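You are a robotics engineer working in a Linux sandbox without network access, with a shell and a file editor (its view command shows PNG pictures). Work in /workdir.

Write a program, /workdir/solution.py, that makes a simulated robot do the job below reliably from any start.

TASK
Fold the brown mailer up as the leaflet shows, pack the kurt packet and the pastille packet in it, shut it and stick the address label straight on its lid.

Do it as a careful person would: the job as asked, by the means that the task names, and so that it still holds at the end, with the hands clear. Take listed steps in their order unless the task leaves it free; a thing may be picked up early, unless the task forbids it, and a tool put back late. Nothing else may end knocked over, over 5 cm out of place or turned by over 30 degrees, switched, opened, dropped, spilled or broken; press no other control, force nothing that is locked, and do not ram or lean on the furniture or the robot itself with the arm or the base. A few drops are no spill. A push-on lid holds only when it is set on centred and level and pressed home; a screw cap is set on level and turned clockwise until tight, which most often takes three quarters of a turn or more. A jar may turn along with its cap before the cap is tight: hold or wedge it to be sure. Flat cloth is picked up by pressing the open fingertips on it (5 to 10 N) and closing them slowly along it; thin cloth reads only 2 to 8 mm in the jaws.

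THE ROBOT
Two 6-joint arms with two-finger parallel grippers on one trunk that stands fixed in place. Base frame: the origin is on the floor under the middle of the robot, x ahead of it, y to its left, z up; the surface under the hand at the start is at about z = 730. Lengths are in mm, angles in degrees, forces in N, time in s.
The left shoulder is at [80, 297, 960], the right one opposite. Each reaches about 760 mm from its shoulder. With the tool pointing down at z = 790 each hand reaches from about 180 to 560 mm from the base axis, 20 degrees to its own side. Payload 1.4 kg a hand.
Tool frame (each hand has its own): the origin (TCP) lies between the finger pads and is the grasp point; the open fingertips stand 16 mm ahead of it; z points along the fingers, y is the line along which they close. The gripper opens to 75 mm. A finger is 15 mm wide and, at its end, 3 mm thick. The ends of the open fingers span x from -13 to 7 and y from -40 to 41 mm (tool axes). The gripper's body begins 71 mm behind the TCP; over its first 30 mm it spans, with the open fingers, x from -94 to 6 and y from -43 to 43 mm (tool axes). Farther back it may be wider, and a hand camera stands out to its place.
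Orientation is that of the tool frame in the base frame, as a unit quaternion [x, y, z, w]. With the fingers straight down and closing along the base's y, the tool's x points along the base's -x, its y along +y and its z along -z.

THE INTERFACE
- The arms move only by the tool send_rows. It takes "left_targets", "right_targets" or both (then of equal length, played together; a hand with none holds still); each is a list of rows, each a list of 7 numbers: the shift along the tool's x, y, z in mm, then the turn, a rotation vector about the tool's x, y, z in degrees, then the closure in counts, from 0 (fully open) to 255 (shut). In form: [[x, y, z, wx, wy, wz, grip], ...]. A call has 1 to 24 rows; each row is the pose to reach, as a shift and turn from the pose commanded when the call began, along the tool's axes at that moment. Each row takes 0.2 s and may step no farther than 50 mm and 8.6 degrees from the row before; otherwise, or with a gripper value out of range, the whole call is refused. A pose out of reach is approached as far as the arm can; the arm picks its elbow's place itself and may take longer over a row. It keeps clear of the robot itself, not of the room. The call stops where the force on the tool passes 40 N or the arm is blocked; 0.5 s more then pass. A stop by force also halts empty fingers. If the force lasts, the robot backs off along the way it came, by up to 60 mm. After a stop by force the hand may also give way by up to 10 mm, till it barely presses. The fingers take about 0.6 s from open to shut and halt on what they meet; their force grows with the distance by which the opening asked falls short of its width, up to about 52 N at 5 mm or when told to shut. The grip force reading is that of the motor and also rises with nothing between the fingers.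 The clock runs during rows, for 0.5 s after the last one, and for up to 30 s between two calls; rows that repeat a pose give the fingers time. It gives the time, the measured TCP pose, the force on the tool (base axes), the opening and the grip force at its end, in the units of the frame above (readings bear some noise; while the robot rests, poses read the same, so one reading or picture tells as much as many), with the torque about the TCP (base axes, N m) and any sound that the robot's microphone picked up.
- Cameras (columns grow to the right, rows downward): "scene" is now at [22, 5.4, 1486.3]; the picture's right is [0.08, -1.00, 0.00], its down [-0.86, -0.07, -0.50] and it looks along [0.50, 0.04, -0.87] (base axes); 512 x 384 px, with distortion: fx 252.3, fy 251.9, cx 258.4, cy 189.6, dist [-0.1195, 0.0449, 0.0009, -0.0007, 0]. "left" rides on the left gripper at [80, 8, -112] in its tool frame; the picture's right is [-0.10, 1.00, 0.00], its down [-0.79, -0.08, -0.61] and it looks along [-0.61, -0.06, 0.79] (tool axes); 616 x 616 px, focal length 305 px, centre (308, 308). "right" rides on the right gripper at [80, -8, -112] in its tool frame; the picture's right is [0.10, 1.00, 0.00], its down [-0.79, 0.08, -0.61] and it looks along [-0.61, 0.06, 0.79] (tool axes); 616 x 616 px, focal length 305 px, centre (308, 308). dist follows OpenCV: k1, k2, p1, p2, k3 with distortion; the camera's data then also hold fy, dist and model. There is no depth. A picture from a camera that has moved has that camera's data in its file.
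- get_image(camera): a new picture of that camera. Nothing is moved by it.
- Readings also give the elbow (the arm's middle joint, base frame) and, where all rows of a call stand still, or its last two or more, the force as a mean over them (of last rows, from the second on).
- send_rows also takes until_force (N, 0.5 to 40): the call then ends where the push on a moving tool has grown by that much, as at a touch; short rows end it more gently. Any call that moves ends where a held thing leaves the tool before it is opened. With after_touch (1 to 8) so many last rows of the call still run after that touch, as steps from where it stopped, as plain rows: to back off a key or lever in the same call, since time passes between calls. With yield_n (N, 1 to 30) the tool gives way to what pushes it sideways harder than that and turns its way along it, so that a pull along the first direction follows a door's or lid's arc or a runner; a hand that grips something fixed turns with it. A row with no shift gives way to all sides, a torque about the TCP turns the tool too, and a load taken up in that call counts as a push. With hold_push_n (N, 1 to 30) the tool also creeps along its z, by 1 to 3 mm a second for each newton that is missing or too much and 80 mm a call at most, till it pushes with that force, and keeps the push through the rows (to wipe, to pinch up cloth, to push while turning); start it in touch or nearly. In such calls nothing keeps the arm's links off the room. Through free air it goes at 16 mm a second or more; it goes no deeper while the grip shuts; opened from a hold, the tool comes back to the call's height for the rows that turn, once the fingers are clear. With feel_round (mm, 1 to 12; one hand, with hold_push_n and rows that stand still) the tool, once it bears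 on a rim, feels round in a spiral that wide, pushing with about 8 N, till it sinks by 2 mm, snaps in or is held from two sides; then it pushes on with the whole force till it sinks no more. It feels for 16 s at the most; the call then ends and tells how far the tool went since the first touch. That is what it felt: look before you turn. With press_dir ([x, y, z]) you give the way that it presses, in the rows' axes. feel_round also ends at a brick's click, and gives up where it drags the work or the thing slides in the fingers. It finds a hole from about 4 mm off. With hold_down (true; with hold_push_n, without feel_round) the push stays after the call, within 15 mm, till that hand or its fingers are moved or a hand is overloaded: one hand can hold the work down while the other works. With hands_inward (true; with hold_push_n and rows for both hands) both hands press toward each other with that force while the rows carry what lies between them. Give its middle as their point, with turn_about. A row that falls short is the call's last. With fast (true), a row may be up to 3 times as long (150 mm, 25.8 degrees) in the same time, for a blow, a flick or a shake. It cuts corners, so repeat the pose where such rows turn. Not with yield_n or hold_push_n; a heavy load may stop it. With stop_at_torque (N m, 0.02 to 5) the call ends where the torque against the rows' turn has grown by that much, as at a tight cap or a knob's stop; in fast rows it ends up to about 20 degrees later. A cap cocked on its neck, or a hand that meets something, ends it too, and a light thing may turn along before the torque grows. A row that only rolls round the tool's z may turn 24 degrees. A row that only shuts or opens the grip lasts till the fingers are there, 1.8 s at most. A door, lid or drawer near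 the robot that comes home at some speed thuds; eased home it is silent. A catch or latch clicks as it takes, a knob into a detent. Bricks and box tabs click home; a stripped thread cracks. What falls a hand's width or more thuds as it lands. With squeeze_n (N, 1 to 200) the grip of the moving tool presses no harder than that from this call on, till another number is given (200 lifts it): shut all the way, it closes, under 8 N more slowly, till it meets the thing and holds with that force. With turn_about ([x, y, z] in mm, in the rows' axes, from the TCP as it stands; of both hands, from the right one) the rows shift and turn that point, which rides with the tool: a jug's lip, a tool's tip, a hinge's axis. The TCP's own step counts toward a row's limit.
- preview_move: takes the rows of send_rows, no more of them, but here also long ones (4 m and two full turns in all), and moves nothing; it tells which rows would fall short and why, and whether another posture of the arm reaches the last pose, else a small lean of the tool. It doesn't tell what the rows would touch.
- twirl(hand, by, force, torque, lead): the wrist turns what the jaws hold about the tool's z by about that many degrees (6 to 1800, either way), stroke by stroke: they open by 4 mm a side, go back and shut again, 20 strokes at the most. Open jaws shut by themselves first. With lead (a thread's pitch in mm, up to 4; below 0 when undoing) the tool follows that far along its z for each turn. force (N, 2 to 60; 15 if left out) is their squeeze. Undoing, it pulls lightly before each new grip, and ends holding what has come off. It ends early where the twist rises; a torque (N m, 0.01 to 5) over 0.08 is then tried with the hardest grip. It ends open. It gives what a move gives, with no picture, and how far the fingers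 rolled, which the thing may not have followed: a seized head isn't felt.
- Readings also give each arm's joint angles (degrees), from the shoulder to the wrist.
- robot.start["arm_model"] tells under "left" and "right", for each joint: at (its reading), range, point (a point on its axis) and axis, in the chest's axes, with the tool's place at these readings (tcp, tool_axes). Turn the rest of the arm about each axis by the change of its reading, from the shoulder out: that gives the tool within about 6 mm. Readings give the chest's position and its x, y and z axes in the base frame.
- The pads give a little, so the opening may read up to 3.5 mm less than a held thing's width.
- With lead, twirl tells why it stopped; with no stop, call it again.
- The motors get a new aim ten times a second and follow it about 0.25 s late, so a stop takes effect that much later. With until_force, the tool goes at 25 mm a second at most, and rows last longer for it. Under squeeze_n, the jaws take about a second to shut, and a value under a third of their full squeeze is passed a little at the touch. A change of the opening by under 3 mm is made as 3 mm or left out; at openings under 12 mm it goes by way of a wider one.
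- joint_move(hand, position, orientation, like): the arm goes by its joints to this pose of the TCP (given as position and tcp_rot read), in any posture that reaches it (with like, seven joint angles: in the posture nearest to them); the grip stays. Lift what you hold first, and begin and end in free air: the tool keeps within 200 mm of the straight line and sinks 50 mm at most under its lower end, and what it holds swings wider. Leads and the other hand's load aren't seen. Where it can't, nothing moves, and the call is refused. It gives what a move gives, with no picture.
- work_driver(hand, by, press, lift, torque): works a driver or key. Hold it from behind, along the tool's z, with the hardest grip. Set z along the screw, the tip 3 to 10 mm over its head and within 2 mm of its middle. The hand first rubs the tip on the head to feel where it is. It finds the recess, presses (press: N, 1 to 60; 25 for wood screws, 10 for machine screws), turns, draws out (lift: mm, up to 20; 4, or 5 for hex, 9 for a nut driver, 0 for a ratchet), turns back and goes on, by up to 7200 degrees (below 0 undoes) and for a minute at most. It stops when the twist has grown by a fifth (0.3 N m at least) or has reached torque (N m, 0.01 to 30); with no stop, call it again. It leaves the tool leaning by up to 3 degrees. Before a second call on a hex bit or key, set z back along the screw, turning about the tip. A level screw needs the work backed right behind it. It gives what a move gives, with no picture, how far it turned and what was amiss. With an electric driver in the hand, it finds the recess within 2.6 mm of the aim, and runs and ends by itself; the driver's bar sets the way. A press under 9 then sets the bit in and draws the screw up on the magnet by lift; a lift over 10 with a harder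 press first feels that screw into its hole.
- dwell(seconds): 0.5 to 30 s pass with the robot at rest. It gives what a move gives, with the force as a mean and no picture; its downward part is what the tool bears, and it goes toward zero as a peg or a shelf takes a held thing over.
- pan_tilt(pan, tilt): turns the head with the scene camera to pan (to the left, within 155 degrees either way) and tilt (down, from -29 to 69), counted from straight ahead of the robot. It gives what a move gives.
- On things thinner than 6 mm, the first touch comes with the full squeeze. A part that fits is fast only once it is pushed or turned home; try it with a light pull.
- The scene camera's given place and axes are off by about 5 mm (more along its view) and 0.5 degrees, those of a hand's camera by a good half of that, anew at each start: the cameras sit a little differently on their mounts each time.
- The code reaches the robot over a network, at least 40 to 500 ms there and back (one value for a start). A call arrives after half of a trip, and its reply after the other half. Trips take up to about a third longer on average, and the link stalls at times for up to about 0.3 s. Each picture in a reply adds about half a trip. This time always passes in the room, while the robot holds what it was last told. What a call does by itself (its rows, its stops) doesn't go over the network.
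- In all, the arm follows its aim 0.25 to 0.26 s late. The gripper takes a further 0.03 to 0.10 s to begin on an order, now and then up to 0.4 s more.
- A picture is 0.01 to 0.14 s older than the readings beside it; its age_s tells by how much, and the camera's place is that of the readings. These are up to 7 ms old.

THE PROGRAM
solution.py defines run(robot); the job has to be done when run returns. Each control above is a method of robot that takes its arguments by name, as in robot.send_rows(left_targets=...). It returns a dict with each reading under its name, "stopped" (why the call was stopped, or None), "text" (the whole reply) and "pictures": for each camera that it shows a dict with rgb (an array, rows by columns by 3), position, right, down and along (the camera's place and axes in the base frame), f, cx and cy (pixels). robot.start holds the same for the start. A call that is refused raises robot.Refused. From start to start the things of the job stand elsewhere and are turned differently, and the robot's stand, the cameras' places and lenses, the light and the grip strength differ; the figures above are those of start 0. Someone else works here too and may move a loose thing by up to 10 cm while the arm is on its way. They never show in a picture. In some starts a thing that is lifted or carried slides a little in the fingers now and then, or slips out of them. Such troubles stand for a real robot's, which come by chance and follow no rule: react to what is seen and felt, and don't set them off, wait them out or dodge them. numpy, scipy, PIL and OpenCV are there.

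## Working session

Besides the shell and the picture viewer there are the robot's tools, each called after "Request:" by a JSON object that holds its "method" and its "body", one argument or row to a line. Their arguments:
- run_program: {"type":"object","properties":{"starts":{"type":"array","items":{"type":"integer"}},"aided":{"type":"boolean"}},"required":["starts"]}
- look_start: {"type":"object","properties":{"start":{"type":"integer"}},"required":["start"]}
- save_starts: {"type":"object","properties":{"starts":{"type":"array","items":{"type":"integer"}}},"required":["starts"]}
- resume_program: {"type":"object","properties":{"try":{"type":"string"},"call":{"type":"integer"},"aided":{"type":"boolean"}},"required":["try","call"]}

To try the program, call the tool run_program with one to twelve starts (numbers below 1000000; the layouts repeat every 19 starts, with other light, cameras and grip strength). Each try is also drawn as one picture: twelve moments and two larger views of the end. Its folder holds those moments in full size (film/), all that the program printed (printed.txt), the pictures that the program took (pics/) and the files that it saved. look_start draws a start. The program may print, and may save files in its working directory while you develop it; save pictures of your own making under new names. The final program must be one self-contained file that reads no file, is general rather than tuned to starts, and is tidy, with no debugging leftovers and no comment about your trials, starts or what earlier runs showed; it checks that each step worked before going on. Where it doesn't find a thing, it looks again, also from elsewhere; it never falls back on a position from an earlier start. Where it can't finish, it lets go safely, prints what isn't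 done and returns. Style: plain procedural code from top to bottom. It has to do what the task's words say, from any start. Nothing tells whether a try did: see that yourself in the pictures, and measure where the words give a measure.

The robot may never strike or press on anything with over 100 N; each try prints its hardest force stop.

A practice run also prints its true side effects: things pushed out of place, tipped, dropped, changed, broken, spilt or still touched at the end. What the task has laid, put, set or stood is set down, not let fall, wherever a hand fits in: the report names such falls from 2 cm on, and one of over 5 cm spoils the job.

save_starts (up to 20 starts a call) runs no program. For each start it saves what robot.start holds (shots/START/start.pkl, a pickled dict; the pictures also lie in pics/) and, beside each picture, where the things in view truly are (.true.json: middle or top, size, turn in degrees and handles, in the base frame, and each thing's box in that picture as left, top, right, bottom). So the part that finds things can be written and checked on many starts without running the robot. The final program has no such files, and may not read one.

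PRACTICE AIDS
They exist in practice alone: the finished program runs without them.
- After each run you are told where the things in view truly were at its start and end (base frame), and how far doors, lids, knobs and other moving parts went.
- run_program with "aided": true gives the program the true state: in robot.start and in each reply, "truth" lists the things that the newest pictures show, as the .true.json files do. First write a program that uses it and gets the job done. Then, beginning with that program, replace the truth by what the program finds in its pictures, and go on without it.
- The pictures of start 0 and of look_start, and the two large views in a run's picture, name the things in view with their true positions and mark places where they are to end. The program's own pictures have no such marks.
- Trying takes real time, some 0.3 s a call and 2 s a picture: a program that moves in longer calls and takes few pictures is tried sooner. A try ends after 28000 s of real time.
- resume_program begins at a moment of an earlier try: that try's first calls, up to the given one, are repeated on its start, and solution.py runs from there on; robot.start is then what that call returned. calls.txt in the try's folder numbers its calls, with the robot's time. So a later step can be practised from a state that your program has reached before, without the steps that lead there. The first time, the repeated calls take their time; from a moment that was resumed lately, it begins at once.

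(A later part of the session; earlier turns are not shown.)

View /workdir/v/a.png

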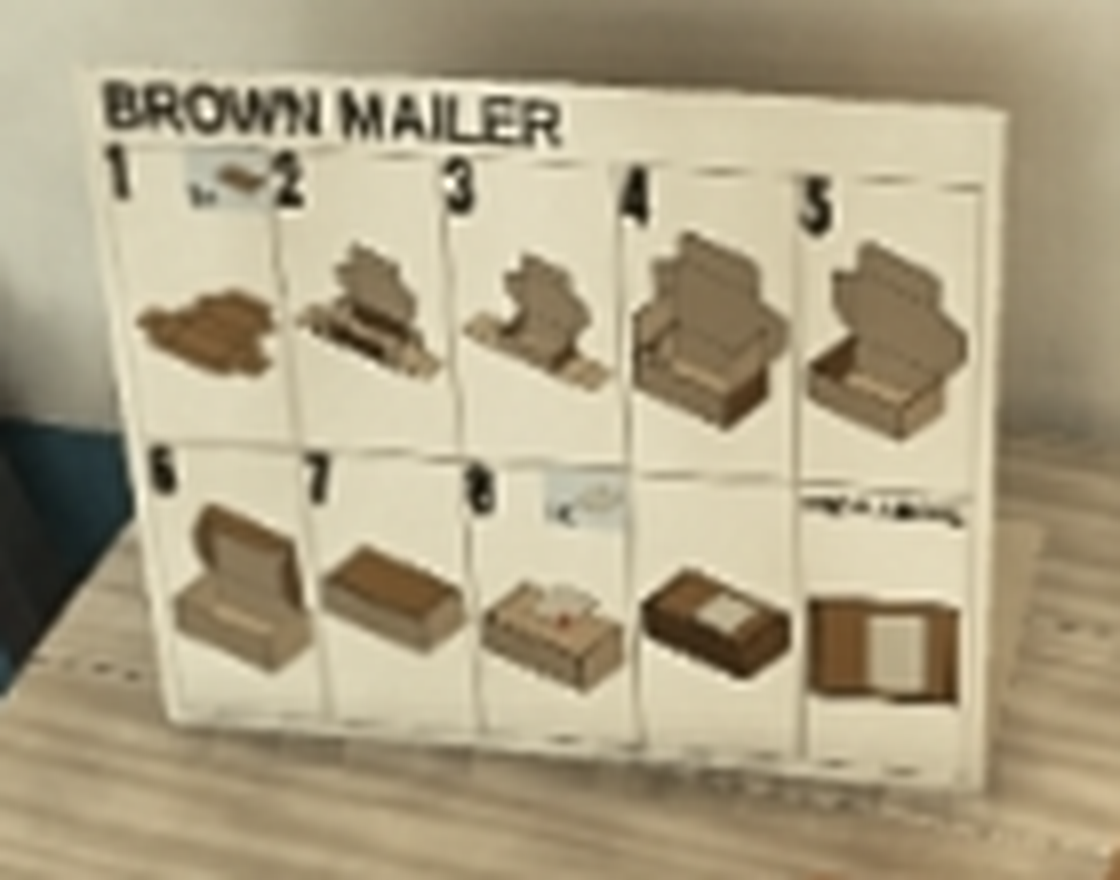

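Request:
{"method": "run_program", "body": {
  "starts": [0],
  "aided": true
}}

```text
start 0: the program ran to its end; ended at 14 s after 15 calls; force stops 0; side effects: none; picture: runs/002_start0/film.png
truly, at the start (base frame, mm): brown mailer middle [418.0, 52.0, 731.0], turned -132.0 degrees; kurt packet middle [549.0, 519.0, 740.0], turned 119.0 degrees; brown mailer inside top [421.0, 49.0, 733.0], turned -132.0 degrees; pastille packet middle [305.0, 373.0, 739.0], turned 162.0 degrees; address label middle [431.0, -371.0, 805.0], turned -67.0 degrees; brown mailer right wall top middle [309.0, -71.0, 731.0], turned to 0.0 degrees (shut 90.0, open 0.0); brown mailer right inner wall middle [286.0, -97.0, 731.0], turned to 0.0 degrees (shut 90.0, open 0.0); brown mailer right outer wall middle [332.0, -45.0, 731.0], turned to 0.0 degrees (shut 90.0, open 0.0); brown mailer right front ear middle [265.0, 22.0, 731.0], turned to -0.0 degrees (shut 90.0, open 0.0); brown mailer left front ear middle [429.0, 207.0, 731.0], turned to -0.0 degrees (shut 90.0, open 0.0); brown mailer front wall middle [347.0, 115.0, 731.0], turned to 0.0 degrees (shut 90.0, open 0.0); brown mailer right back ear middle [406.0, -103.0, 731.0], turned to 0.0 degrees (shut 90.0, open 0.0); brown mailer left outer wall middle [504.0, 149.0, 731.0], turned to 0.0 degrees (shut 90.0, open 0.0); brown mailer left wall top middle [527.0, 175.0, 731.0], turned to 0.0 degrees (shut 90.0, open 0.0); brown mailer left inner wall middle [550.0, 201.0, 731.0], turned to 0.0 degrees (shut 90.0, open 0.0); brown mailer back wall middle [490.0, -11.0, 731.0], turned to -0.0 degrees (shut 90.0, open 0.0)
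truly, at the end (base frame, mm): brown mailer middle [418.0, 52.0, 731.0], turned -132.0 degrees; kurt packet middle [549.0, 519.0, 740.0], turned 119.0 degrees; brown mailer inside top [421.0, 49.0, 733.0], turned -132.0 degrees; pastille packet middle [305.0, 373.0, 739.0], turned 162.0 degrees; address label middle [431.0, -371.0, 805.0], turned -67.0 degrees; label feeder middle [462.0, -358.0, 767.0], turned -67.0 degrees; brown mailer left front ear middle [429.0, 207.0, 731.0], turned to -0.0 degrees (shut 90.0, open 0.0); brown mailer front wall middle [347.0, 115.0, 731.0], turned to 0.0 degrees (shut 90.0, open 0.0); brown mailer right inner wall middle [286.0, -97.0, 731.0], turned to 0.0 degrees (shut 90.0, open 0.0)
truly, parts that move: brown mailer right wall top turns from 90 (shut) to 0 (open) degrees: 0 at the start, 0 to 0 on the way, 0 at the end; brown mailer right inner wall turns from 90 (shut) to 0 (open) degrees: 0 at the start, 0 to 0 on the way, 0 at the end; brown mailer right outer wall turns from 90 (shut) to 0 (open) degrees: 0 at the start, 0 to 0 on the way, 0 at the end; brown mailer right front ear turns from 90 (shut) to 0 (open) degrees: -0 at the start, -0 to -0 on the way, -0 at the end; brown mailer left front ear turns from 90 (shut) to 0 (open) degrees: -0 at the start, -0 to -0 on the way, -0 at the end; brown mailer front wall turns from 90 (shut) to 0 (open) degrees: 0 at the start, 0 to 0 on the way, 0 at the end; brown mailer right back ear turns from 90 (shut) to 0 (open) degrees: 0 at the start, 0 to 0 on the way, 0 at the end; brown mailer left outer wall turns from 90 (shut) to 0 (open) degrees: 0 at the start, 0 to 0 on the way, 0 at the end
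}, {'name': 'address label', 'centre': [431.0, -371.0, 805.0], 'size': [76.0, 100.0, 0.0], 'yaw': -67.0, 'tilt': 0, 'foot_top_z': [804.0, 806.0]}, {'name': 'label feeder', 'centre': [462.0, -358.0, 767.0], 'size': [120.0, 118.0, 75.0], 'yaw': -67.0, 'tilt': 0, 'foot_top_z': [730.0, 805.0]}, {'name': 'brown mailer left front ear', 'centre': [429.0, 207.0, 731.0], 'handles': [[448.0, 222.0, 731.0]], 'moves': 'turns', 'axis': [0.75, -0.66, 0.0], 'pivot': [409.0, 187.0, 731.0], 'now': -0.0, 'shut_open': [90.0, 0.0]}, {'name': 'brown mailer front wall', 'centre': [347.0, 115.0, 731.0], 'moves': 'turns', 'axis': [0.66, 0.75, 0.0], 'pivot': [370.0, 95.0, 731.0], 'now': 0.0, 'shut_open': [90.0, 0.0]}, {'name': 'brown mailer right inner wall', 'centre': [286.0, -97.0, 731.0], 'handles': [[270.0, -114.0, 731.0]], 'moves': 'turns', 'axis': [-0.75, 0.66, 0.0], 'pivot': [306.0, -74.0, 731.0], 'now': 0.0, 'shut_open': [90.0, 0.0]}]
{'stopped': None, 'text': 'every row is in reach', 'every row is in reach': '', 'truth': [{'name': 'brown mailer', 'centre': [418.0, 52.0, 731.0], 'size': [196.0, 128.0, 3.0], 'yaw': -132.0, 'tilt': 0, 'foot_top_z': [730.0, 733.0]}, {'name': 'kurt packet', 'centre': [549.0, 519.0, 740.0], 'size': [55.0, 100.0, 21.0], 'yaw': 119.0, 'tilt': 0, 'foot_top_z': [730.0, 751.0]}, {'name': 'brown mailer inside', 'top': [421.0, 49.0, 733.0], 'size': [152.0, 101.0], 'yaw': -132.0}, {'name': 'pastille packet', 'centre': [305.0, 373.0, 739.0], 'size': [48.0, 105.0, 18.0], 'yaw': 162.0, 'tilt': 0, 'foot_top_z': [730.0, 748.0]}, {'name': 'address label', 'centre': [431.0, -371.0, 805.0], 'size': [76.0, 100.0, 0.0], 'yaw': -67.0, 'tilt': 0, 'foot_top_z': [804.0, 806.0]}, {'name': 'label feeder', 'centre': [462.0, -358.0, 767.0], 'size': [120.0, 118.0, 75.0], 'yaw': -67.0,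 'tilt': 0, 'foot_top_z': [730.0, 805.0]}, {'name': 'brown mailer left front ear', 'centre': [429.0, 207.0, 731.0], 'handles': [[448.0, 222.0, 731.0]], 'moves': 'turns', 'axis': [0.75, -0.66, 0.0], 'pivot': [409.0, 187.0, 731.0], 'now': -0.0, 'shut_open': [90.0, 0.0]}, {'name': 'brown mailer front wall', 'centre': [347.0, 115.0, 731.0], 'moves': 'turns', 'axis': [0.66, 0.75, 0.0], 'pivot': [370.0, 95.0, 731.0], 'now': 0.0, 'shut_open': [90.0, 0.0]}, {'name': 'brown mailer right inner wall', 'centre': [286.0, -97.0, 731.0], 'handles': [[270.0, -114.0, 731.0]], 'moves': 'turns', 'axis': [-0.75, 0.66, 0.0], 'pivot': [306.0, -74.0, 731.0], 'now': 0.0, 'shut_open': [90.0, 0.0]}], 'pictures': {}}
```

```bash
cd /workdir && ls -R runs/002_start0 | head -60; cat runs/002_start0/calls.txt; cut -c1-400 runs/002_start0/printed.txt | head -150
```

```text
runs/002_start0:
calls.txt
film
film.png
pics
printed.txt
solution.py

runs/002_start0/film:
00_0s.png
01_0s.png
02_5s.png
03_5s.png
04_5s.png
05_10s.png
06_10s.png
07_12s.png
08_12s.png
09_12s.png
10_14s.png
11_14s.png

runs/002_start0/pics:
000_left.json
000_left.png
000_right.json
000_right.png
000_scene.json
000_scene.png
003_left.json
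003_left.png
005_left.json
005_left.png
008_left.json
008_left.png
010_left.json
010_left.png
012_left.json
012_left.png
015_scene.json
015_scene.png
1 1.8 s joint_move
2 3.1 s joint_move
3 3.4 s get_image
4 4.8 s joint_move
5 5.2 s get_image
6 6.5 s joint_move
7 6.8 s get_image
8 8.1 s joint_move
9 8.4 s get_image
10 9.8 s joint_move
11 10.2 s get_image
12 12.0 s joint_move
13 12.3 s get_image
14 13.5 s send_rows
15 13.8 s preview_move
dict_keys(['stopped', 'text', 'time_s', 'left_position', 'left_tcp_rot', 'left_ft_force', 'left_ft_torque', 'left_gripper_width', 'left_gripper_force', 'left_joint angles', 'left_elbow', 'right_position', 'right_tcp_rot', 'right_ft_force', 'right_ft_torque', 'right_gripper_width', 'right_gripper_force', 'right_joint angles', 'right_elbow', 'chest position', 'chest axes', 'head pan, tilt', 'truth',
[{'name': 'brown mailer', 'centre': [418.0, 52.0, 731.0], 'size': [196.0, 128.0, 3.0], 'yaw': -132.0, 'tilt': 0, 'foot_top_z': [730.0, 733.0]}, {'name': 'kurt packet', 'centre': [549.0, 519.0, 740.0], 'size': [55.0, 100.0, 21.0], 'yaw': 119.0, 'tilt': 0, 'foot_top_z': [730.0, 751.0]}, {'name': 'brown mailer inside', 'top': [421.0, 49.0, 733.0], 'size': [152.0, 101.0], 'yaw': -132.0}, {'name': 'pas
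['Refused', 'start']
time_s: 1.8
left_position: [373.7, 246.4, 943.0]
left_tcp_rot: [0.002, 1.0, 0.005, 0.002]
left_ft_force: [-0.5, -0.6, -0.1]
left_ft_torque: [0.02, -0.02, -0.02]
left_gripper_width: 74.9
left_gripper_force: 0.0
left_joint angles: [8.8, 20.0, 0.0, 89.4, 70.6, 90.6, 8.6]
left_elbow: [169.0, 283.1, 1207.9]
right_position: [255.6, -452.4, 999.3]
right_tcp_rot: [0.019, 1.0, -0.006, 0.003]
right_ft_force: [6.4, -3.5, 2.4]
right_ft_torque: [-0.09, -0.07, -0.05]
right_gripper_width: 74.9
right_gripper_force: 0.2
right_joint angles: [-32.5, 2.2, 0.0, 97.9, 79.2, 90.4, -30.3]
right_elbow: [86.0, -316.1, 1224.1]
chest position: [0.0, -0.0, 960.1]
chest axes: [[1.0, -0.0001, 0.0], [0.0001, 1.0, 0.0], [0.0, 0.0, 1.0]]
head pan, tilt: [4.5, 60.2]
time_s: 3.1
left_position: [442.0, 404.7, 944.2]
left_tcp_rot: [-0.029, 0.979, 0.004, 0.204]
left_ft_force: [7.7, 2.7, 2.2]
left_ft_torque: [0.04, 0.11, 0.11]
left_gripper_width: 74.9
left_gripper_force: 0.0
left_joint angles: [-16.2, 15.8, 0.0, 95.2, 46.1, 84.8, -11.7]
left_elbow: [148.0, 326.0, 1213.9]
right_position: [254.8, -453.4, 999.0]
right_tcp_rot: [0.006, 1.0, -0.005, 0.002]
right_ft_force: [5.1, -2.7, 3.7]
right_ft_torque: [-0.08, -0.02, -0.05]
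right_gripper_width: 74.9
right_gripper_force: 0.0
right_joint angles: [-32.5, 2.2, 0.0, 97.9, 79.3, 90.4, -31.8]
right_elbow: [86.0, -316.1, 1224.1]
chest position: [0.0, -0.0, 960.1]
chest axes: [[1.0, 0.0001, 0.0], [-0.0001, 1.0, 0.0], [0.0, 0.0, 1.0]]
head pan, tilt: [4.5, 60.2]
taken dict_keys(['stopped', 'text', 'taken', 'truth', 'pictures'])
time_s: 4.8
left_position: [508.2, 417.1, 897.7]
left_tcp_rot: [0.002, 0.936, 0.002, 0.351]
left_ft_force: [0.6, 0.0, 4.0]
left_ft_torque: [0.07, 0.16, 0.01]
left_gripper_width: 74.9
left_gripper_force: 0.1
left_joint angles: [-17.4, 20.0, 0.0, 107.0, 13.2, 78.8, -13.5]
left_elbow: [164.9, 332.9, 1208.1]
right_position: [254.6, -453.4, 999.0]
right_tcp_rot: [0.006, 1.0, -0.005, 0.002]
right_ft_force: [4.2, -2.7, 2.0]
right_ft_torque: [-0.07, -0.05, -0.1]
right_gripper_width: 74.9
right_gripper_force: 0.1
right_joint angles: [-32.6, 2.2, 0.0, 97.9, 79.3, 90.4, -31.8]
right_elbow: [84.9, -315.9, 1224.0]
chest position: [0.0, -0.0, 960.1]
chest axes: [[1.0, 0.0, 0.0], [0.0, 1.0, 0.0], [0.0, 0.0, 1.0]]
head pan, tilt: [4.5, 60.2]
taken dict_keys(['stopped', 'text', 'taken', 'truth', 'pictures'])
time_s: 6.5
left_position: [555.8, 376.7, 902.7]
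left_tcp_rot: [0.014, 0.922, -0.007, 0.386]
left_ft_force: [-8.6, -2.0, -1.5]
left_ft_torque: [0.09, -0.01, -0.07]
left_gripper_width: 74.9
left_gripper_force: 0.0
left_joint angles: [-11.0, 24.8, 0.0, 101.4, 9.1, 80.9, -9.0]
left_elbow: [188.1, 324.9, 1199.8]
right_position: [254.4, -453.3, 998.9]
right_tcp_rot: [0.006, 1.0, -0.005, 0.002]
right_ft_force: [5.1, -2.2, 2.7]
right_ft_torque: [-0.08, -0.04, -0.07]
right_gripper_width: 74.9
right_gripper_force: 0.1
right_joint angles: [-32.6, 2.2, 0.0, 98.0, 79.4, 90.4, -31.8]
right_elbow: [84.9, -315.9, 1224.0]
chest position: [0.0, -0.1, 960.1]
chest axes: [[1.0, 0.0, 0.0], [0.0, 1.0, 0.0001], [0.0, -0.0001, 1.0]]
head pan, tilt: [4.5, 60.2]
taken dict_keys(['stopped', 'text', 'taken', 'truth', 'pictures'])
time_s: 8.1
left_position: [558.1, 492.4, 907.7]
left_tcp_rot: [-0.024, 0.919, 0.022, 0.393]
left_ft_force: [-10.0, -2.0, -0.8]
left_ft_torque: [-0.04, -0.14, 0.04]
left_gripper_width: 74.9
left_gripper_force: 0.0
left_joint angles: [-24.2, 31.1, 0.0, 90.9, 13.3, 75.9, -15.4]
left_elbow: [202.8, 364.0, 1185.8]
right_position: [254.4, -453.1, 998.9]
right_tcp_rot: [0.006, 1.0, -0.005, 0.002]
right_ft_force: [5.5, -2.6, 2.4]
right_ft_torque: [-0.08, -0.04, -0.09]
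right_gripper_width: 74.9
right_gripper_force: 0.1
right_joint angles: [-32.6, 2.2, 0.0, 98.0, 79.4, 90.4, -31.8]
right_elbow: [84.9, -315.9, 1224.0]
chest position: [-0.1, 0.1, 960.1]
chest axes: [[1.0, 0.0001, 0.0001], [-0.0001, 1.0, -0.0001], [-0.0001, 0.0001, 1.0]]
head pan, tilt: [4.5, 60.2]
taken dict_keys(['stopped', 'text', 'taken', 'truth', 'pictures'])
time_s: 9.8
left_position: [588.2, 413.4, 840.0]
left_tcp_rot: [0.012, 0.888, -0.012, 0.459]
left_ft_force: [-0.4, 0.6, 3.0]
left_ft_torque: [0.04, 0.16, -0.09]
left_gripper_width: 74.9
left_gripper_force: 0.1
left_joint angles: [-15.8, 36.5, 0.0, 105.4, -15.1, 75.4, -10.0]
left_elbow: [229.9, 347.9, 1171.9]
right_position: [254.4, -453.2, 999.1]
right_tcp_rot: [0.006, 1.0, -0.005, 0.001]
right_ft_force: [4.1, -2.4, 1.4]
right_ft_torque: [-0.05, -0.05, -0.07]
right_gripper_width: 74.9
right_gripper_force: 0.0
right_joint angles: [-32.6, 2.2, 0.0, 98.0, 79.4, 90.4, -31.9]
right_elbow: [84.9, -315.9, 1224.0]
chest position: [0.0, -0.0, 960.1]
chest axes: [[1.0, 0.0, 0.0], [0.0, 1.0, 0.0], [0.0, 0.0, 1.0]]
head pan, tilt: [4.5, 60.2]
taken dict_keys(['stopped', 'text', 'taken', 'truth', 'pictures'])
time_s: 12.0
left_position: [262.6, 452.8, 994.4]
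left_tcp_rot: [-0.013, 1.0, 0.006, 0.026]
left_ft_force: [-1.6, -3.0, -3.3]
left_ft_torque: [-0.03, -0.13, 0.02]
left_gripper_width: 74.9
left_gripper_force: 0.0
left_joint angles: [-32.5, 1.5, 0.0, 99.4, 76.2, 89.0, -31.0]
left_elbow: [82.1, 314.0, 1223.9]
right_position: [254.3, -453.0, 999.1]
right_tcp_rot: [0.006, 1.0, -0.005, 0.001]
right_ft_force: [4.4, -2.1, 2.5]
right_ft_torque: [-0.06, -0.04, -0.06]
right_gripper_width: 74.9
right_gripper_force: 0.0
right_joint angles: [-32.6, 2.2, 0.0, 98.1, 79.4, 90.4, -31.9]
right_elbow: [84.9, -315.9, 1224.0]
chest position: [-0.1, -0.0, 960.1]
chest axes: [[1.0, 0.0001, 0.0], [-0.0001, 1.0, 0.0], [0.0, 0.0, 1.0]]
head pan, tilt: [4.5, 60.2]
time_s: 13.5
left_position: [251.2, 447.5, 993.6]
```

View /workdir/runs/002_start0/film.png

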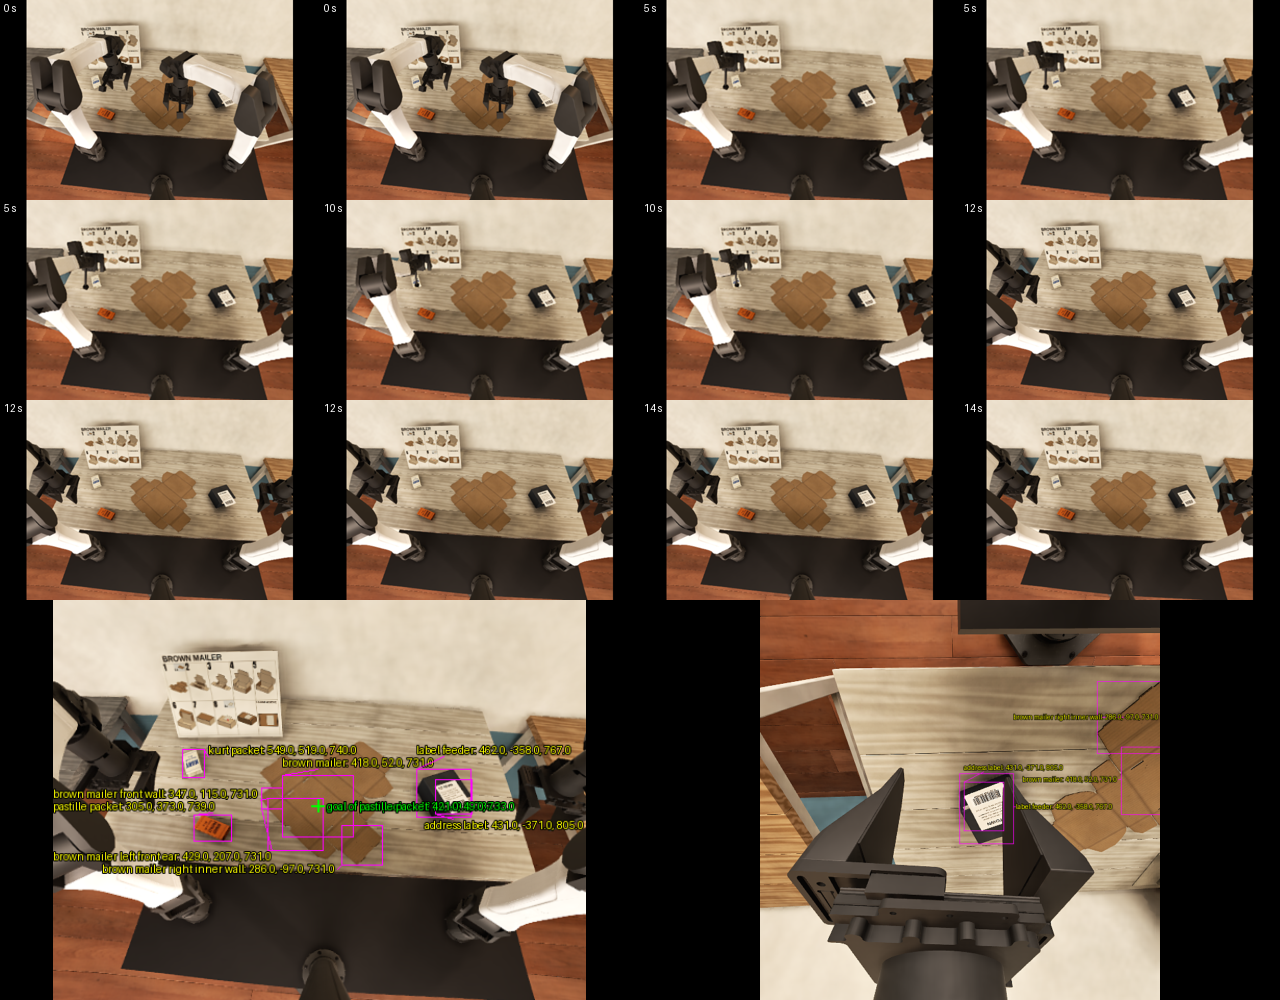

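```bash
cd /workdir && python3 -c "
from PIL import Image
W=Image.new('RGB',(616*3,616*2))
for i,n in enumerate(['003','005','008','010','012']):
    W.paste(Image.open(f'runs/002_start0/pics/{n}_left.png').rotate(180),((i%3)*616,(i//3)*616))
W.save('v/a.png')
"
```

```text
(no output)
```

View /workdir/v/a.png

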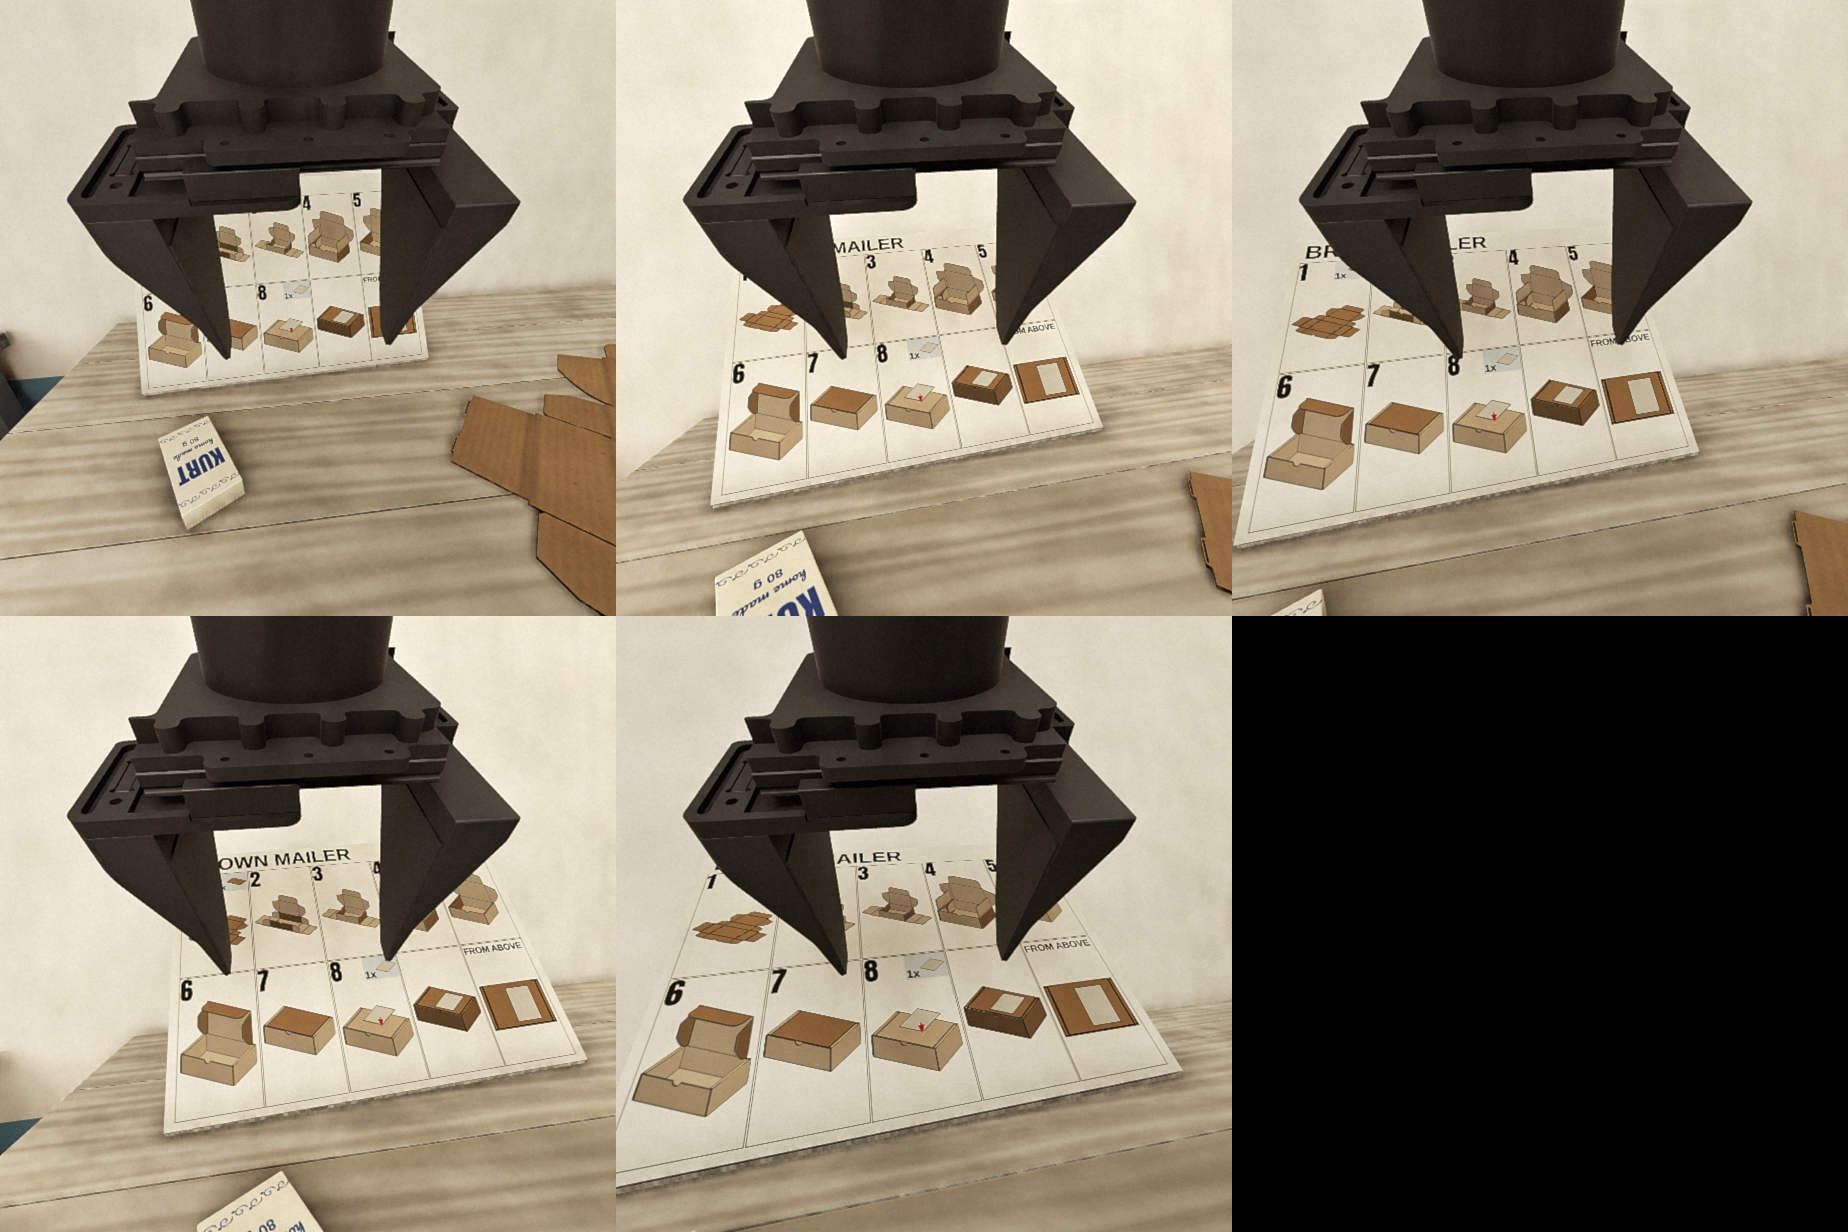

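```bash
cd /workdir && cat > solution.py <<'EOF'
import numpy as np, pickle
from scipy.spatial.transform import Rotation as Rot

def R_of(z,x):
    z=np.array(z,float);z/=np.linalg.norm(z);x=np.array(x,float);x-=z*(x@z);x/=np.linalg.norm(x)
    return np.column_stack([x,np.cross(z,x),z])
def run(robot):
    def go(h,p,z,x=[-1,0,0],pic=True):
        R=R_of(z,x)
        try:
            r=robot.joint_move(hand=h,position=p,orientation=list(Rot.from_matrix(R).as_quat()))
            print(h,p,z,r[h+'_position'],r[h+'_tcp_rot'],r[h+'_joint angles'])
            if pic: robot.get_image(camera=h)
        except robot.Refused as e: print('refused',e)
    go('right',[250,-450,1000],[0,0,-1],pic=False)
    for p,z in [([690,480,960],[1,0,-1]),([700,400,960],[1,0,-1]),([700,320,960],[1,0,-1]),([690,500,880],[1,0,-1]),([690,420,880],[1,0,-1])]:
        go('left',p,z)
    go('left',[350,300,1000],[0,0,-1])
    go('left',[400,100,1000],[-0.3,0,-1])
    go('left',[400,100,900],[-0.3,0,-1])
    go('left',[450,150,850],[0,0,-1])
    go('left',[250,450,1000],[0,0,-1],pic=False)
    robot.get_image(camera='scene')
    go('right',[500,-50,1000],[-0.3,0,-1])
    go('right',[600,-50,900],[0,0,-1])
    go('right',[400,0,850],[0,0,-1])
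    go('right',[450,-370,900],[0,0,-1])
    go('right',[380,-400,850],[1,0.4,-0.6])
    # look at fingers
    go('right',[400,-80,950],[0,0,-1],pic=False)
    go('left',[400,100,1000],[0,-1,-0.8],[0,0,-1])
    r=robot.send_rows(right_targets=[[0,0,0,0,0,0,255]]*3); print(r['text'])
    robot.get_image(camera='left')
    robot.get_image(camera='right')
    go('right',[400,-80,950],[0,0,-1],[0,-1,0],pic=False)
    robot.get_image(camera='left')
    r=robot.send_rows(right_targets=[[0,0,0,0,0,0,0]]*3); print(r['text'])
    robot.get_image(camera='left')
EOF
```

```text
(no output)
```

Request:
{"method": "run_program", "body": {
  "starts": [0]
}}

```text
start 0: the program ran to its end; ended at 31 s after 33 calls; force stops 0; side effects: none; picture: runs/003_start0/film.png
truly, at the start (base frame, mm): brown mailer middle [418.0, 52.0, 731.0], turned -132.0 degrees; kurt packet middle [549.0, 519.0, 740.0], turned 119.0 degrees; brown mailer inside top [421.0, 49.0, 733.0], turned -132.0 degrees; pastille packet middle [305.0, 373.0, 739.0], turned 162.0 degrees; address label middle [431.0, -371.0, 805.0], turned -67.0 degrees; brown mailer right wall top middle [309.0, -71.0, 731.0], turned to 0.0 degrees (shut 90.0, open 0.0); brown mailer right inner wall middle [286.0, -97.0, 731.0], turned to 0.0 degrees (shut 90.0, open 0.0); brown mailer right outer wall middle [332.0, -45.0, 731.0], turned to 0.0 degrees (shut 90.0, open 0.0); brown mailer right front ear middle [265.0, 22.0, 731.0], turned to -0.0 degrees (shut 90.0, open 0.0); brown mailer left front ear middle [429.0, 207.0, 731.0], turned to -0.0 degrees (shut 90.0, open 0.0); brown mailer front wall middle [347.0, 115.0, 731.0], turned to 0.0 degrees (shut 90.0, open 0.0); brown mailer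 right back ear middle [406.0, -103.0, 731.0], turned to 0.0 degrees (shut 90.0, open 0.0); brown mailer left outer wall middle [504.0, 149.0, 731.0], turned to 0.0 degrees (shut 90.0, open 0.0); brown mailer left wall top middle [527.0, 175.0, 731.0], turned to 0.0 degrees (shut 90.0, open 0.0); brown mailer left inner wall middle [550.0, 201.0, 731.0], turned to 0.0 degrees (shut 90.0, open 0.0); brown mailer back wall middle [490.0, -11.0, 731.0], turned to -0.0 degrees (shut 90.0, open 0.0)
truly, at the end (base frame, mm): brown mailer middle [418.0, 52.0, 731.0], turned -132.0 degrees; kurt packet middle [549.0, 519.0, 740.0], turned 119.0 degrees; brown mailer inside top [421.0, 49.0, 733.0], turned -132.0 degrees; pastille packet middle [305.0, 373.0, 739.0], turned 162.0 degrees; address label middle [431.0, -371.0, 805.0], turned -67.0 degrees; brown mailer right back ear middle [406.0, -103.0, 731.0], turned to 0.0 degrees (shut 90.0, open 0.0); brown mailer right outer wall middle [332.0, -45.0, 731.0], turned to 0.0 degrees (shut 90.0, open 0.0); brown mailer right wall top middle [309.0, -71.0, 731.0], turned to 0.0 degrees (shut 90.0, open 0.0); brown mailer right inner wall middle [286.0, -97.0, 731.0], turned to 0.0 degrees (shut 90.0, open 0.0); brown mailer right lid wing middle [487.0, -157.0, 731.0], turned to 0.0 degrees (shut 90.0, open 0.0); brown mailer back wall middle [490.0, -11.0, 731.0], turned to -0.0 degrees (shut 90.0, open 0.0); brown mailer lid middle [560.0, -74.0, 731.0], turned to -0.0 degrees (shut 90.0, open 0.0); brown mailer right front ear middle [265.0, 22.0, 731.0], turned to -0.0 degrees (shut 90.0, open 0.0); brown mailer front wall middle [347.0, 115.0, 731.0], turned to 0.0 degrees (shut 90.0, open 0.0); brown mailer left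 front ear middle [429.0, 207.0, 731.0], turned to -0.0 degrees (shut 90.0, open 0.0); brown mailer left outer wall middle [504.0, 149.0, 731.0], turned to 0.0 degrees (shut 90.0, open 0.0)
truly, parts that move: brown mailer right wall top turns from 90 (shut) to 0 (open) degrees: 0 at the start, 0 to 0 on the way, 0 at the end; brown mailer right inner wall turns from 90 (shut) to 0 (open) degrees: 0 at the start, 0 to 0 on the way, 0 at the end; brown mailer right outer wall turns from 90 (shut) to 0 (open) degrees: 0 at the start, 0 to 0 on the way, 0 at the end; brown mailer right front ear turns from 90 (shut) to 0 (open) degrees: -0 at the start, -0 to -0 on the way, -0 at the end; brown mailer left front ear turns from 90 (shut) to 0 (open) degrees: -0 at the start, -0 to -0 on the way, -0 at the end; brown mailer front wall turns from 90 (shut) to 0 (open) degrees: 0 at the start, 0 to 0 on the way, 0 at the end; brown mailer right back ear turns from 90 (shut) to 0 (open) degrees: 0 at the start, 0 to 0 on the way, 0 at the end; brown mailer left outer wall turns from 90 (shut) to 0 (open) degrees: 0 at the start, 0 to 0 on the way, 0 at the end
.5, 3.1, 852.1] [-0.033, 0.999, 0.001, -0.003] [39.1, 53.9, 0.0, 55.1, 71.2, 89.6, 35.3]
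right [450, -370, 900] [0, 0, -1] [454.5, -377.2, 896.0] [0.034, 0.999, -0.006, 0.004] [-10.1, 40.7, 0.0, 68.4, 70.3, 90.7, -6.2]
right [380, -400, 850] [1, 0.4, -0.6] [375.5, -400.2, 838.1] [0.146, 0.866, 0.252, 0.407] [-39.1, 13.0, 0.0, 144.0, -13.8, 42.5, -3.3]
right [400, -80, 950] [0, 0, -1] [401.8, -69.9, 954.7] [-0.017, 0.999, 0.028, 0.013] [30.2, 39.4, 0.0, 57.0, 80.6, 87.9, 28.3]
left [400, 100, 1000] [0, -1, -0.8] [391.0, 107.7, 994.9] [0.628, 0.662, -0.299, 0.281] [16.2, 11.7, 0.0, 94.3, 56.7, 44.0, -63.3]
time_s: 25.3
left_position: [393.6, 102.8, 998.4]
left_tcp_rot: [0.634, 0.647, -0.304, 0.296]
left_ft_force: [-5.7, 0.2, -2.3]
left_mean force: [-6.22, -0.12, -1.96]
left_ft_torque: [0.15, 0.12, 0.12]
left_gripper_width: 74.9
left_gripper_force: 0.1
left_joint angles: [16.2, 11.7, 0.0, 94.2, 55.7, 42.3, -64.5]
left_elbow: [131.0, 278.9, 1218.0]
right_position: [397.0, -77.0, 954.4]
right_tcp_rot: [-0.01, 1.0, 0.009, 0.002]
right_ft_force: [-10.8, -4.3, -3.4]
right_mean force: [-9.87, -4.99, -3.62]
right_ft_torque: [0.06, -0.01, 0.04]
right_gripper_width: 0.0
right_gripper_force: 40.4
right_joint angles: [30.2, 39.6, 0.0, 56.9, 82.7, 89.3, 29.0]
right_elbow: [223.0, -204.9, 1163.0]
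right joints allow a turn about the tool's z of: [90.0, -150.0]
chest position: [0.0, -0.0, 960.1]
chest axes: [[1.0, 0.0, 0.0], [0.0, 1.0, 0.0], [0.0, 0.0, 1.0]]
head pan, tilt: [4.5, 60.2]
right [400, -80, 950] [0, 0, -1] [395.1, -79.0, 940.9] [-0.677, 0.736, 0.007, -0.016] [37.8, 39.0, 0.0, 61.3, 81.5, 89.4, -47.4]
time_s: 30.1
left_position: [394.0, 102.8, 998.6]
left_tcp_rot: [0.634, 0.646, -0.304, 0.297]
left_ft_force: [-5.5, -0.9, -1.7]
left_mean force: [-5.65, -0.19, -1.47]
left_ft_torque: [0.17, 0.11, 0.1]
left_gripper_width: 74.9
left_gripper_force: 0.0
left_joint angles: [16.2, 11.8, 0.0, 94.2, 55.7, 42.3, -64.5]
left_elbow: [131.0, 278.9, 1218.0]
right_position: [398.2, -78.9, 940.0]
right_tcp_rot: [-0.703, 0.711, 0.007, -0.014]
right_ft_force: [8.5, 7.1, 2.5]
right_mean force: [9.44, 7.57, 2.46]
right_ft_torque: [0.01, 0.1, -0.08]
right_gripper_width: 74.5
right_gripper_force: 0.1
right_joint angles: [37.8, 38.7, 0.0, 62.0, 81.0, 89.4, -51.6]
right_elbow: [206.1, -186.0, 1166.0]
right joints allow a turn about the tool's z of: [180.0, -60.0]
chest position: [0.0, -0.0, 960.1]
chest axes: [[1.0, 0.0, 0.0], [0.0, 1.0, 0.0], [0.0, 0.0, 1.0]]
head pan, tilt: [4.5, 60.2]
```

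```bash
cd /workdir && cat > mont.py <<'EOF'
import sys,glob
from PIL import Image, ImageDraw
# usage: mont.py out cols scale files...
out=sys.argv[1];cols=int(sys.argv[2]);sc=float(sys.argv[3]);fs=sys.argv[4:]
ims=[]
for f in fs:
    im=Image.open(f).convert('RGB')
    if im.size==(616,616): im=im.rotate(180)
    w=int(616*sc); h=int(im.size[1]*w/im.size[0])
    im=im.resize((w,h),Image.LANCZOS)
    ImageDraw.Draw(im).text((4,4),f.split('/')[-1],fill=(255,0,0))
    ims.append(im)
w=max(i.size[0] for i in ims);h=max(i.size[1] for i in ims)
W=Image.new('RGB',(w*cols,h*((len(ims)+cols-1)//cols)))
for i,im in enumerate(ims): W.paste(im,((i%cols)*w,(i//cols)*h))
W.save(out)
EOF
ls runs/003_start0/pics/*.png; fs=($(ls runs/003_start0/pics/*.png | grep -v 000_)); python3 mont.py v/a.png 3 1 ${fs[@]:0:5}; python3 mont.py v/b.png 3 1 ${fs[@]:5:6};  python3 mont.py v/c.png 3 1 ${fs[@]:11:9}
```

```text
runs/003_start0/pics/000_left.png
runs/003_start0/pics/000_right.png
runs/003_start0/pics/000_scene.png
runs/003_start0/pics/007_left.png
runs/003_start0/pics/010_left.png
runs/003_start0/pics/014_left.png
runs/003_start0/pics/016_scene.png
runs/003_start0/pics/020_right.png
runs/003_start0/pics/022_right.png
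runs/003_start0/pics/025_right.png
runs/003_start0/pics/028_left.png
runs/003_start0/pics/031_left.png
runs/003_start0/pics/032_right.png
runs/003_start0/pics/034_left.png
runs/003_start0/pics/036_left.png
```

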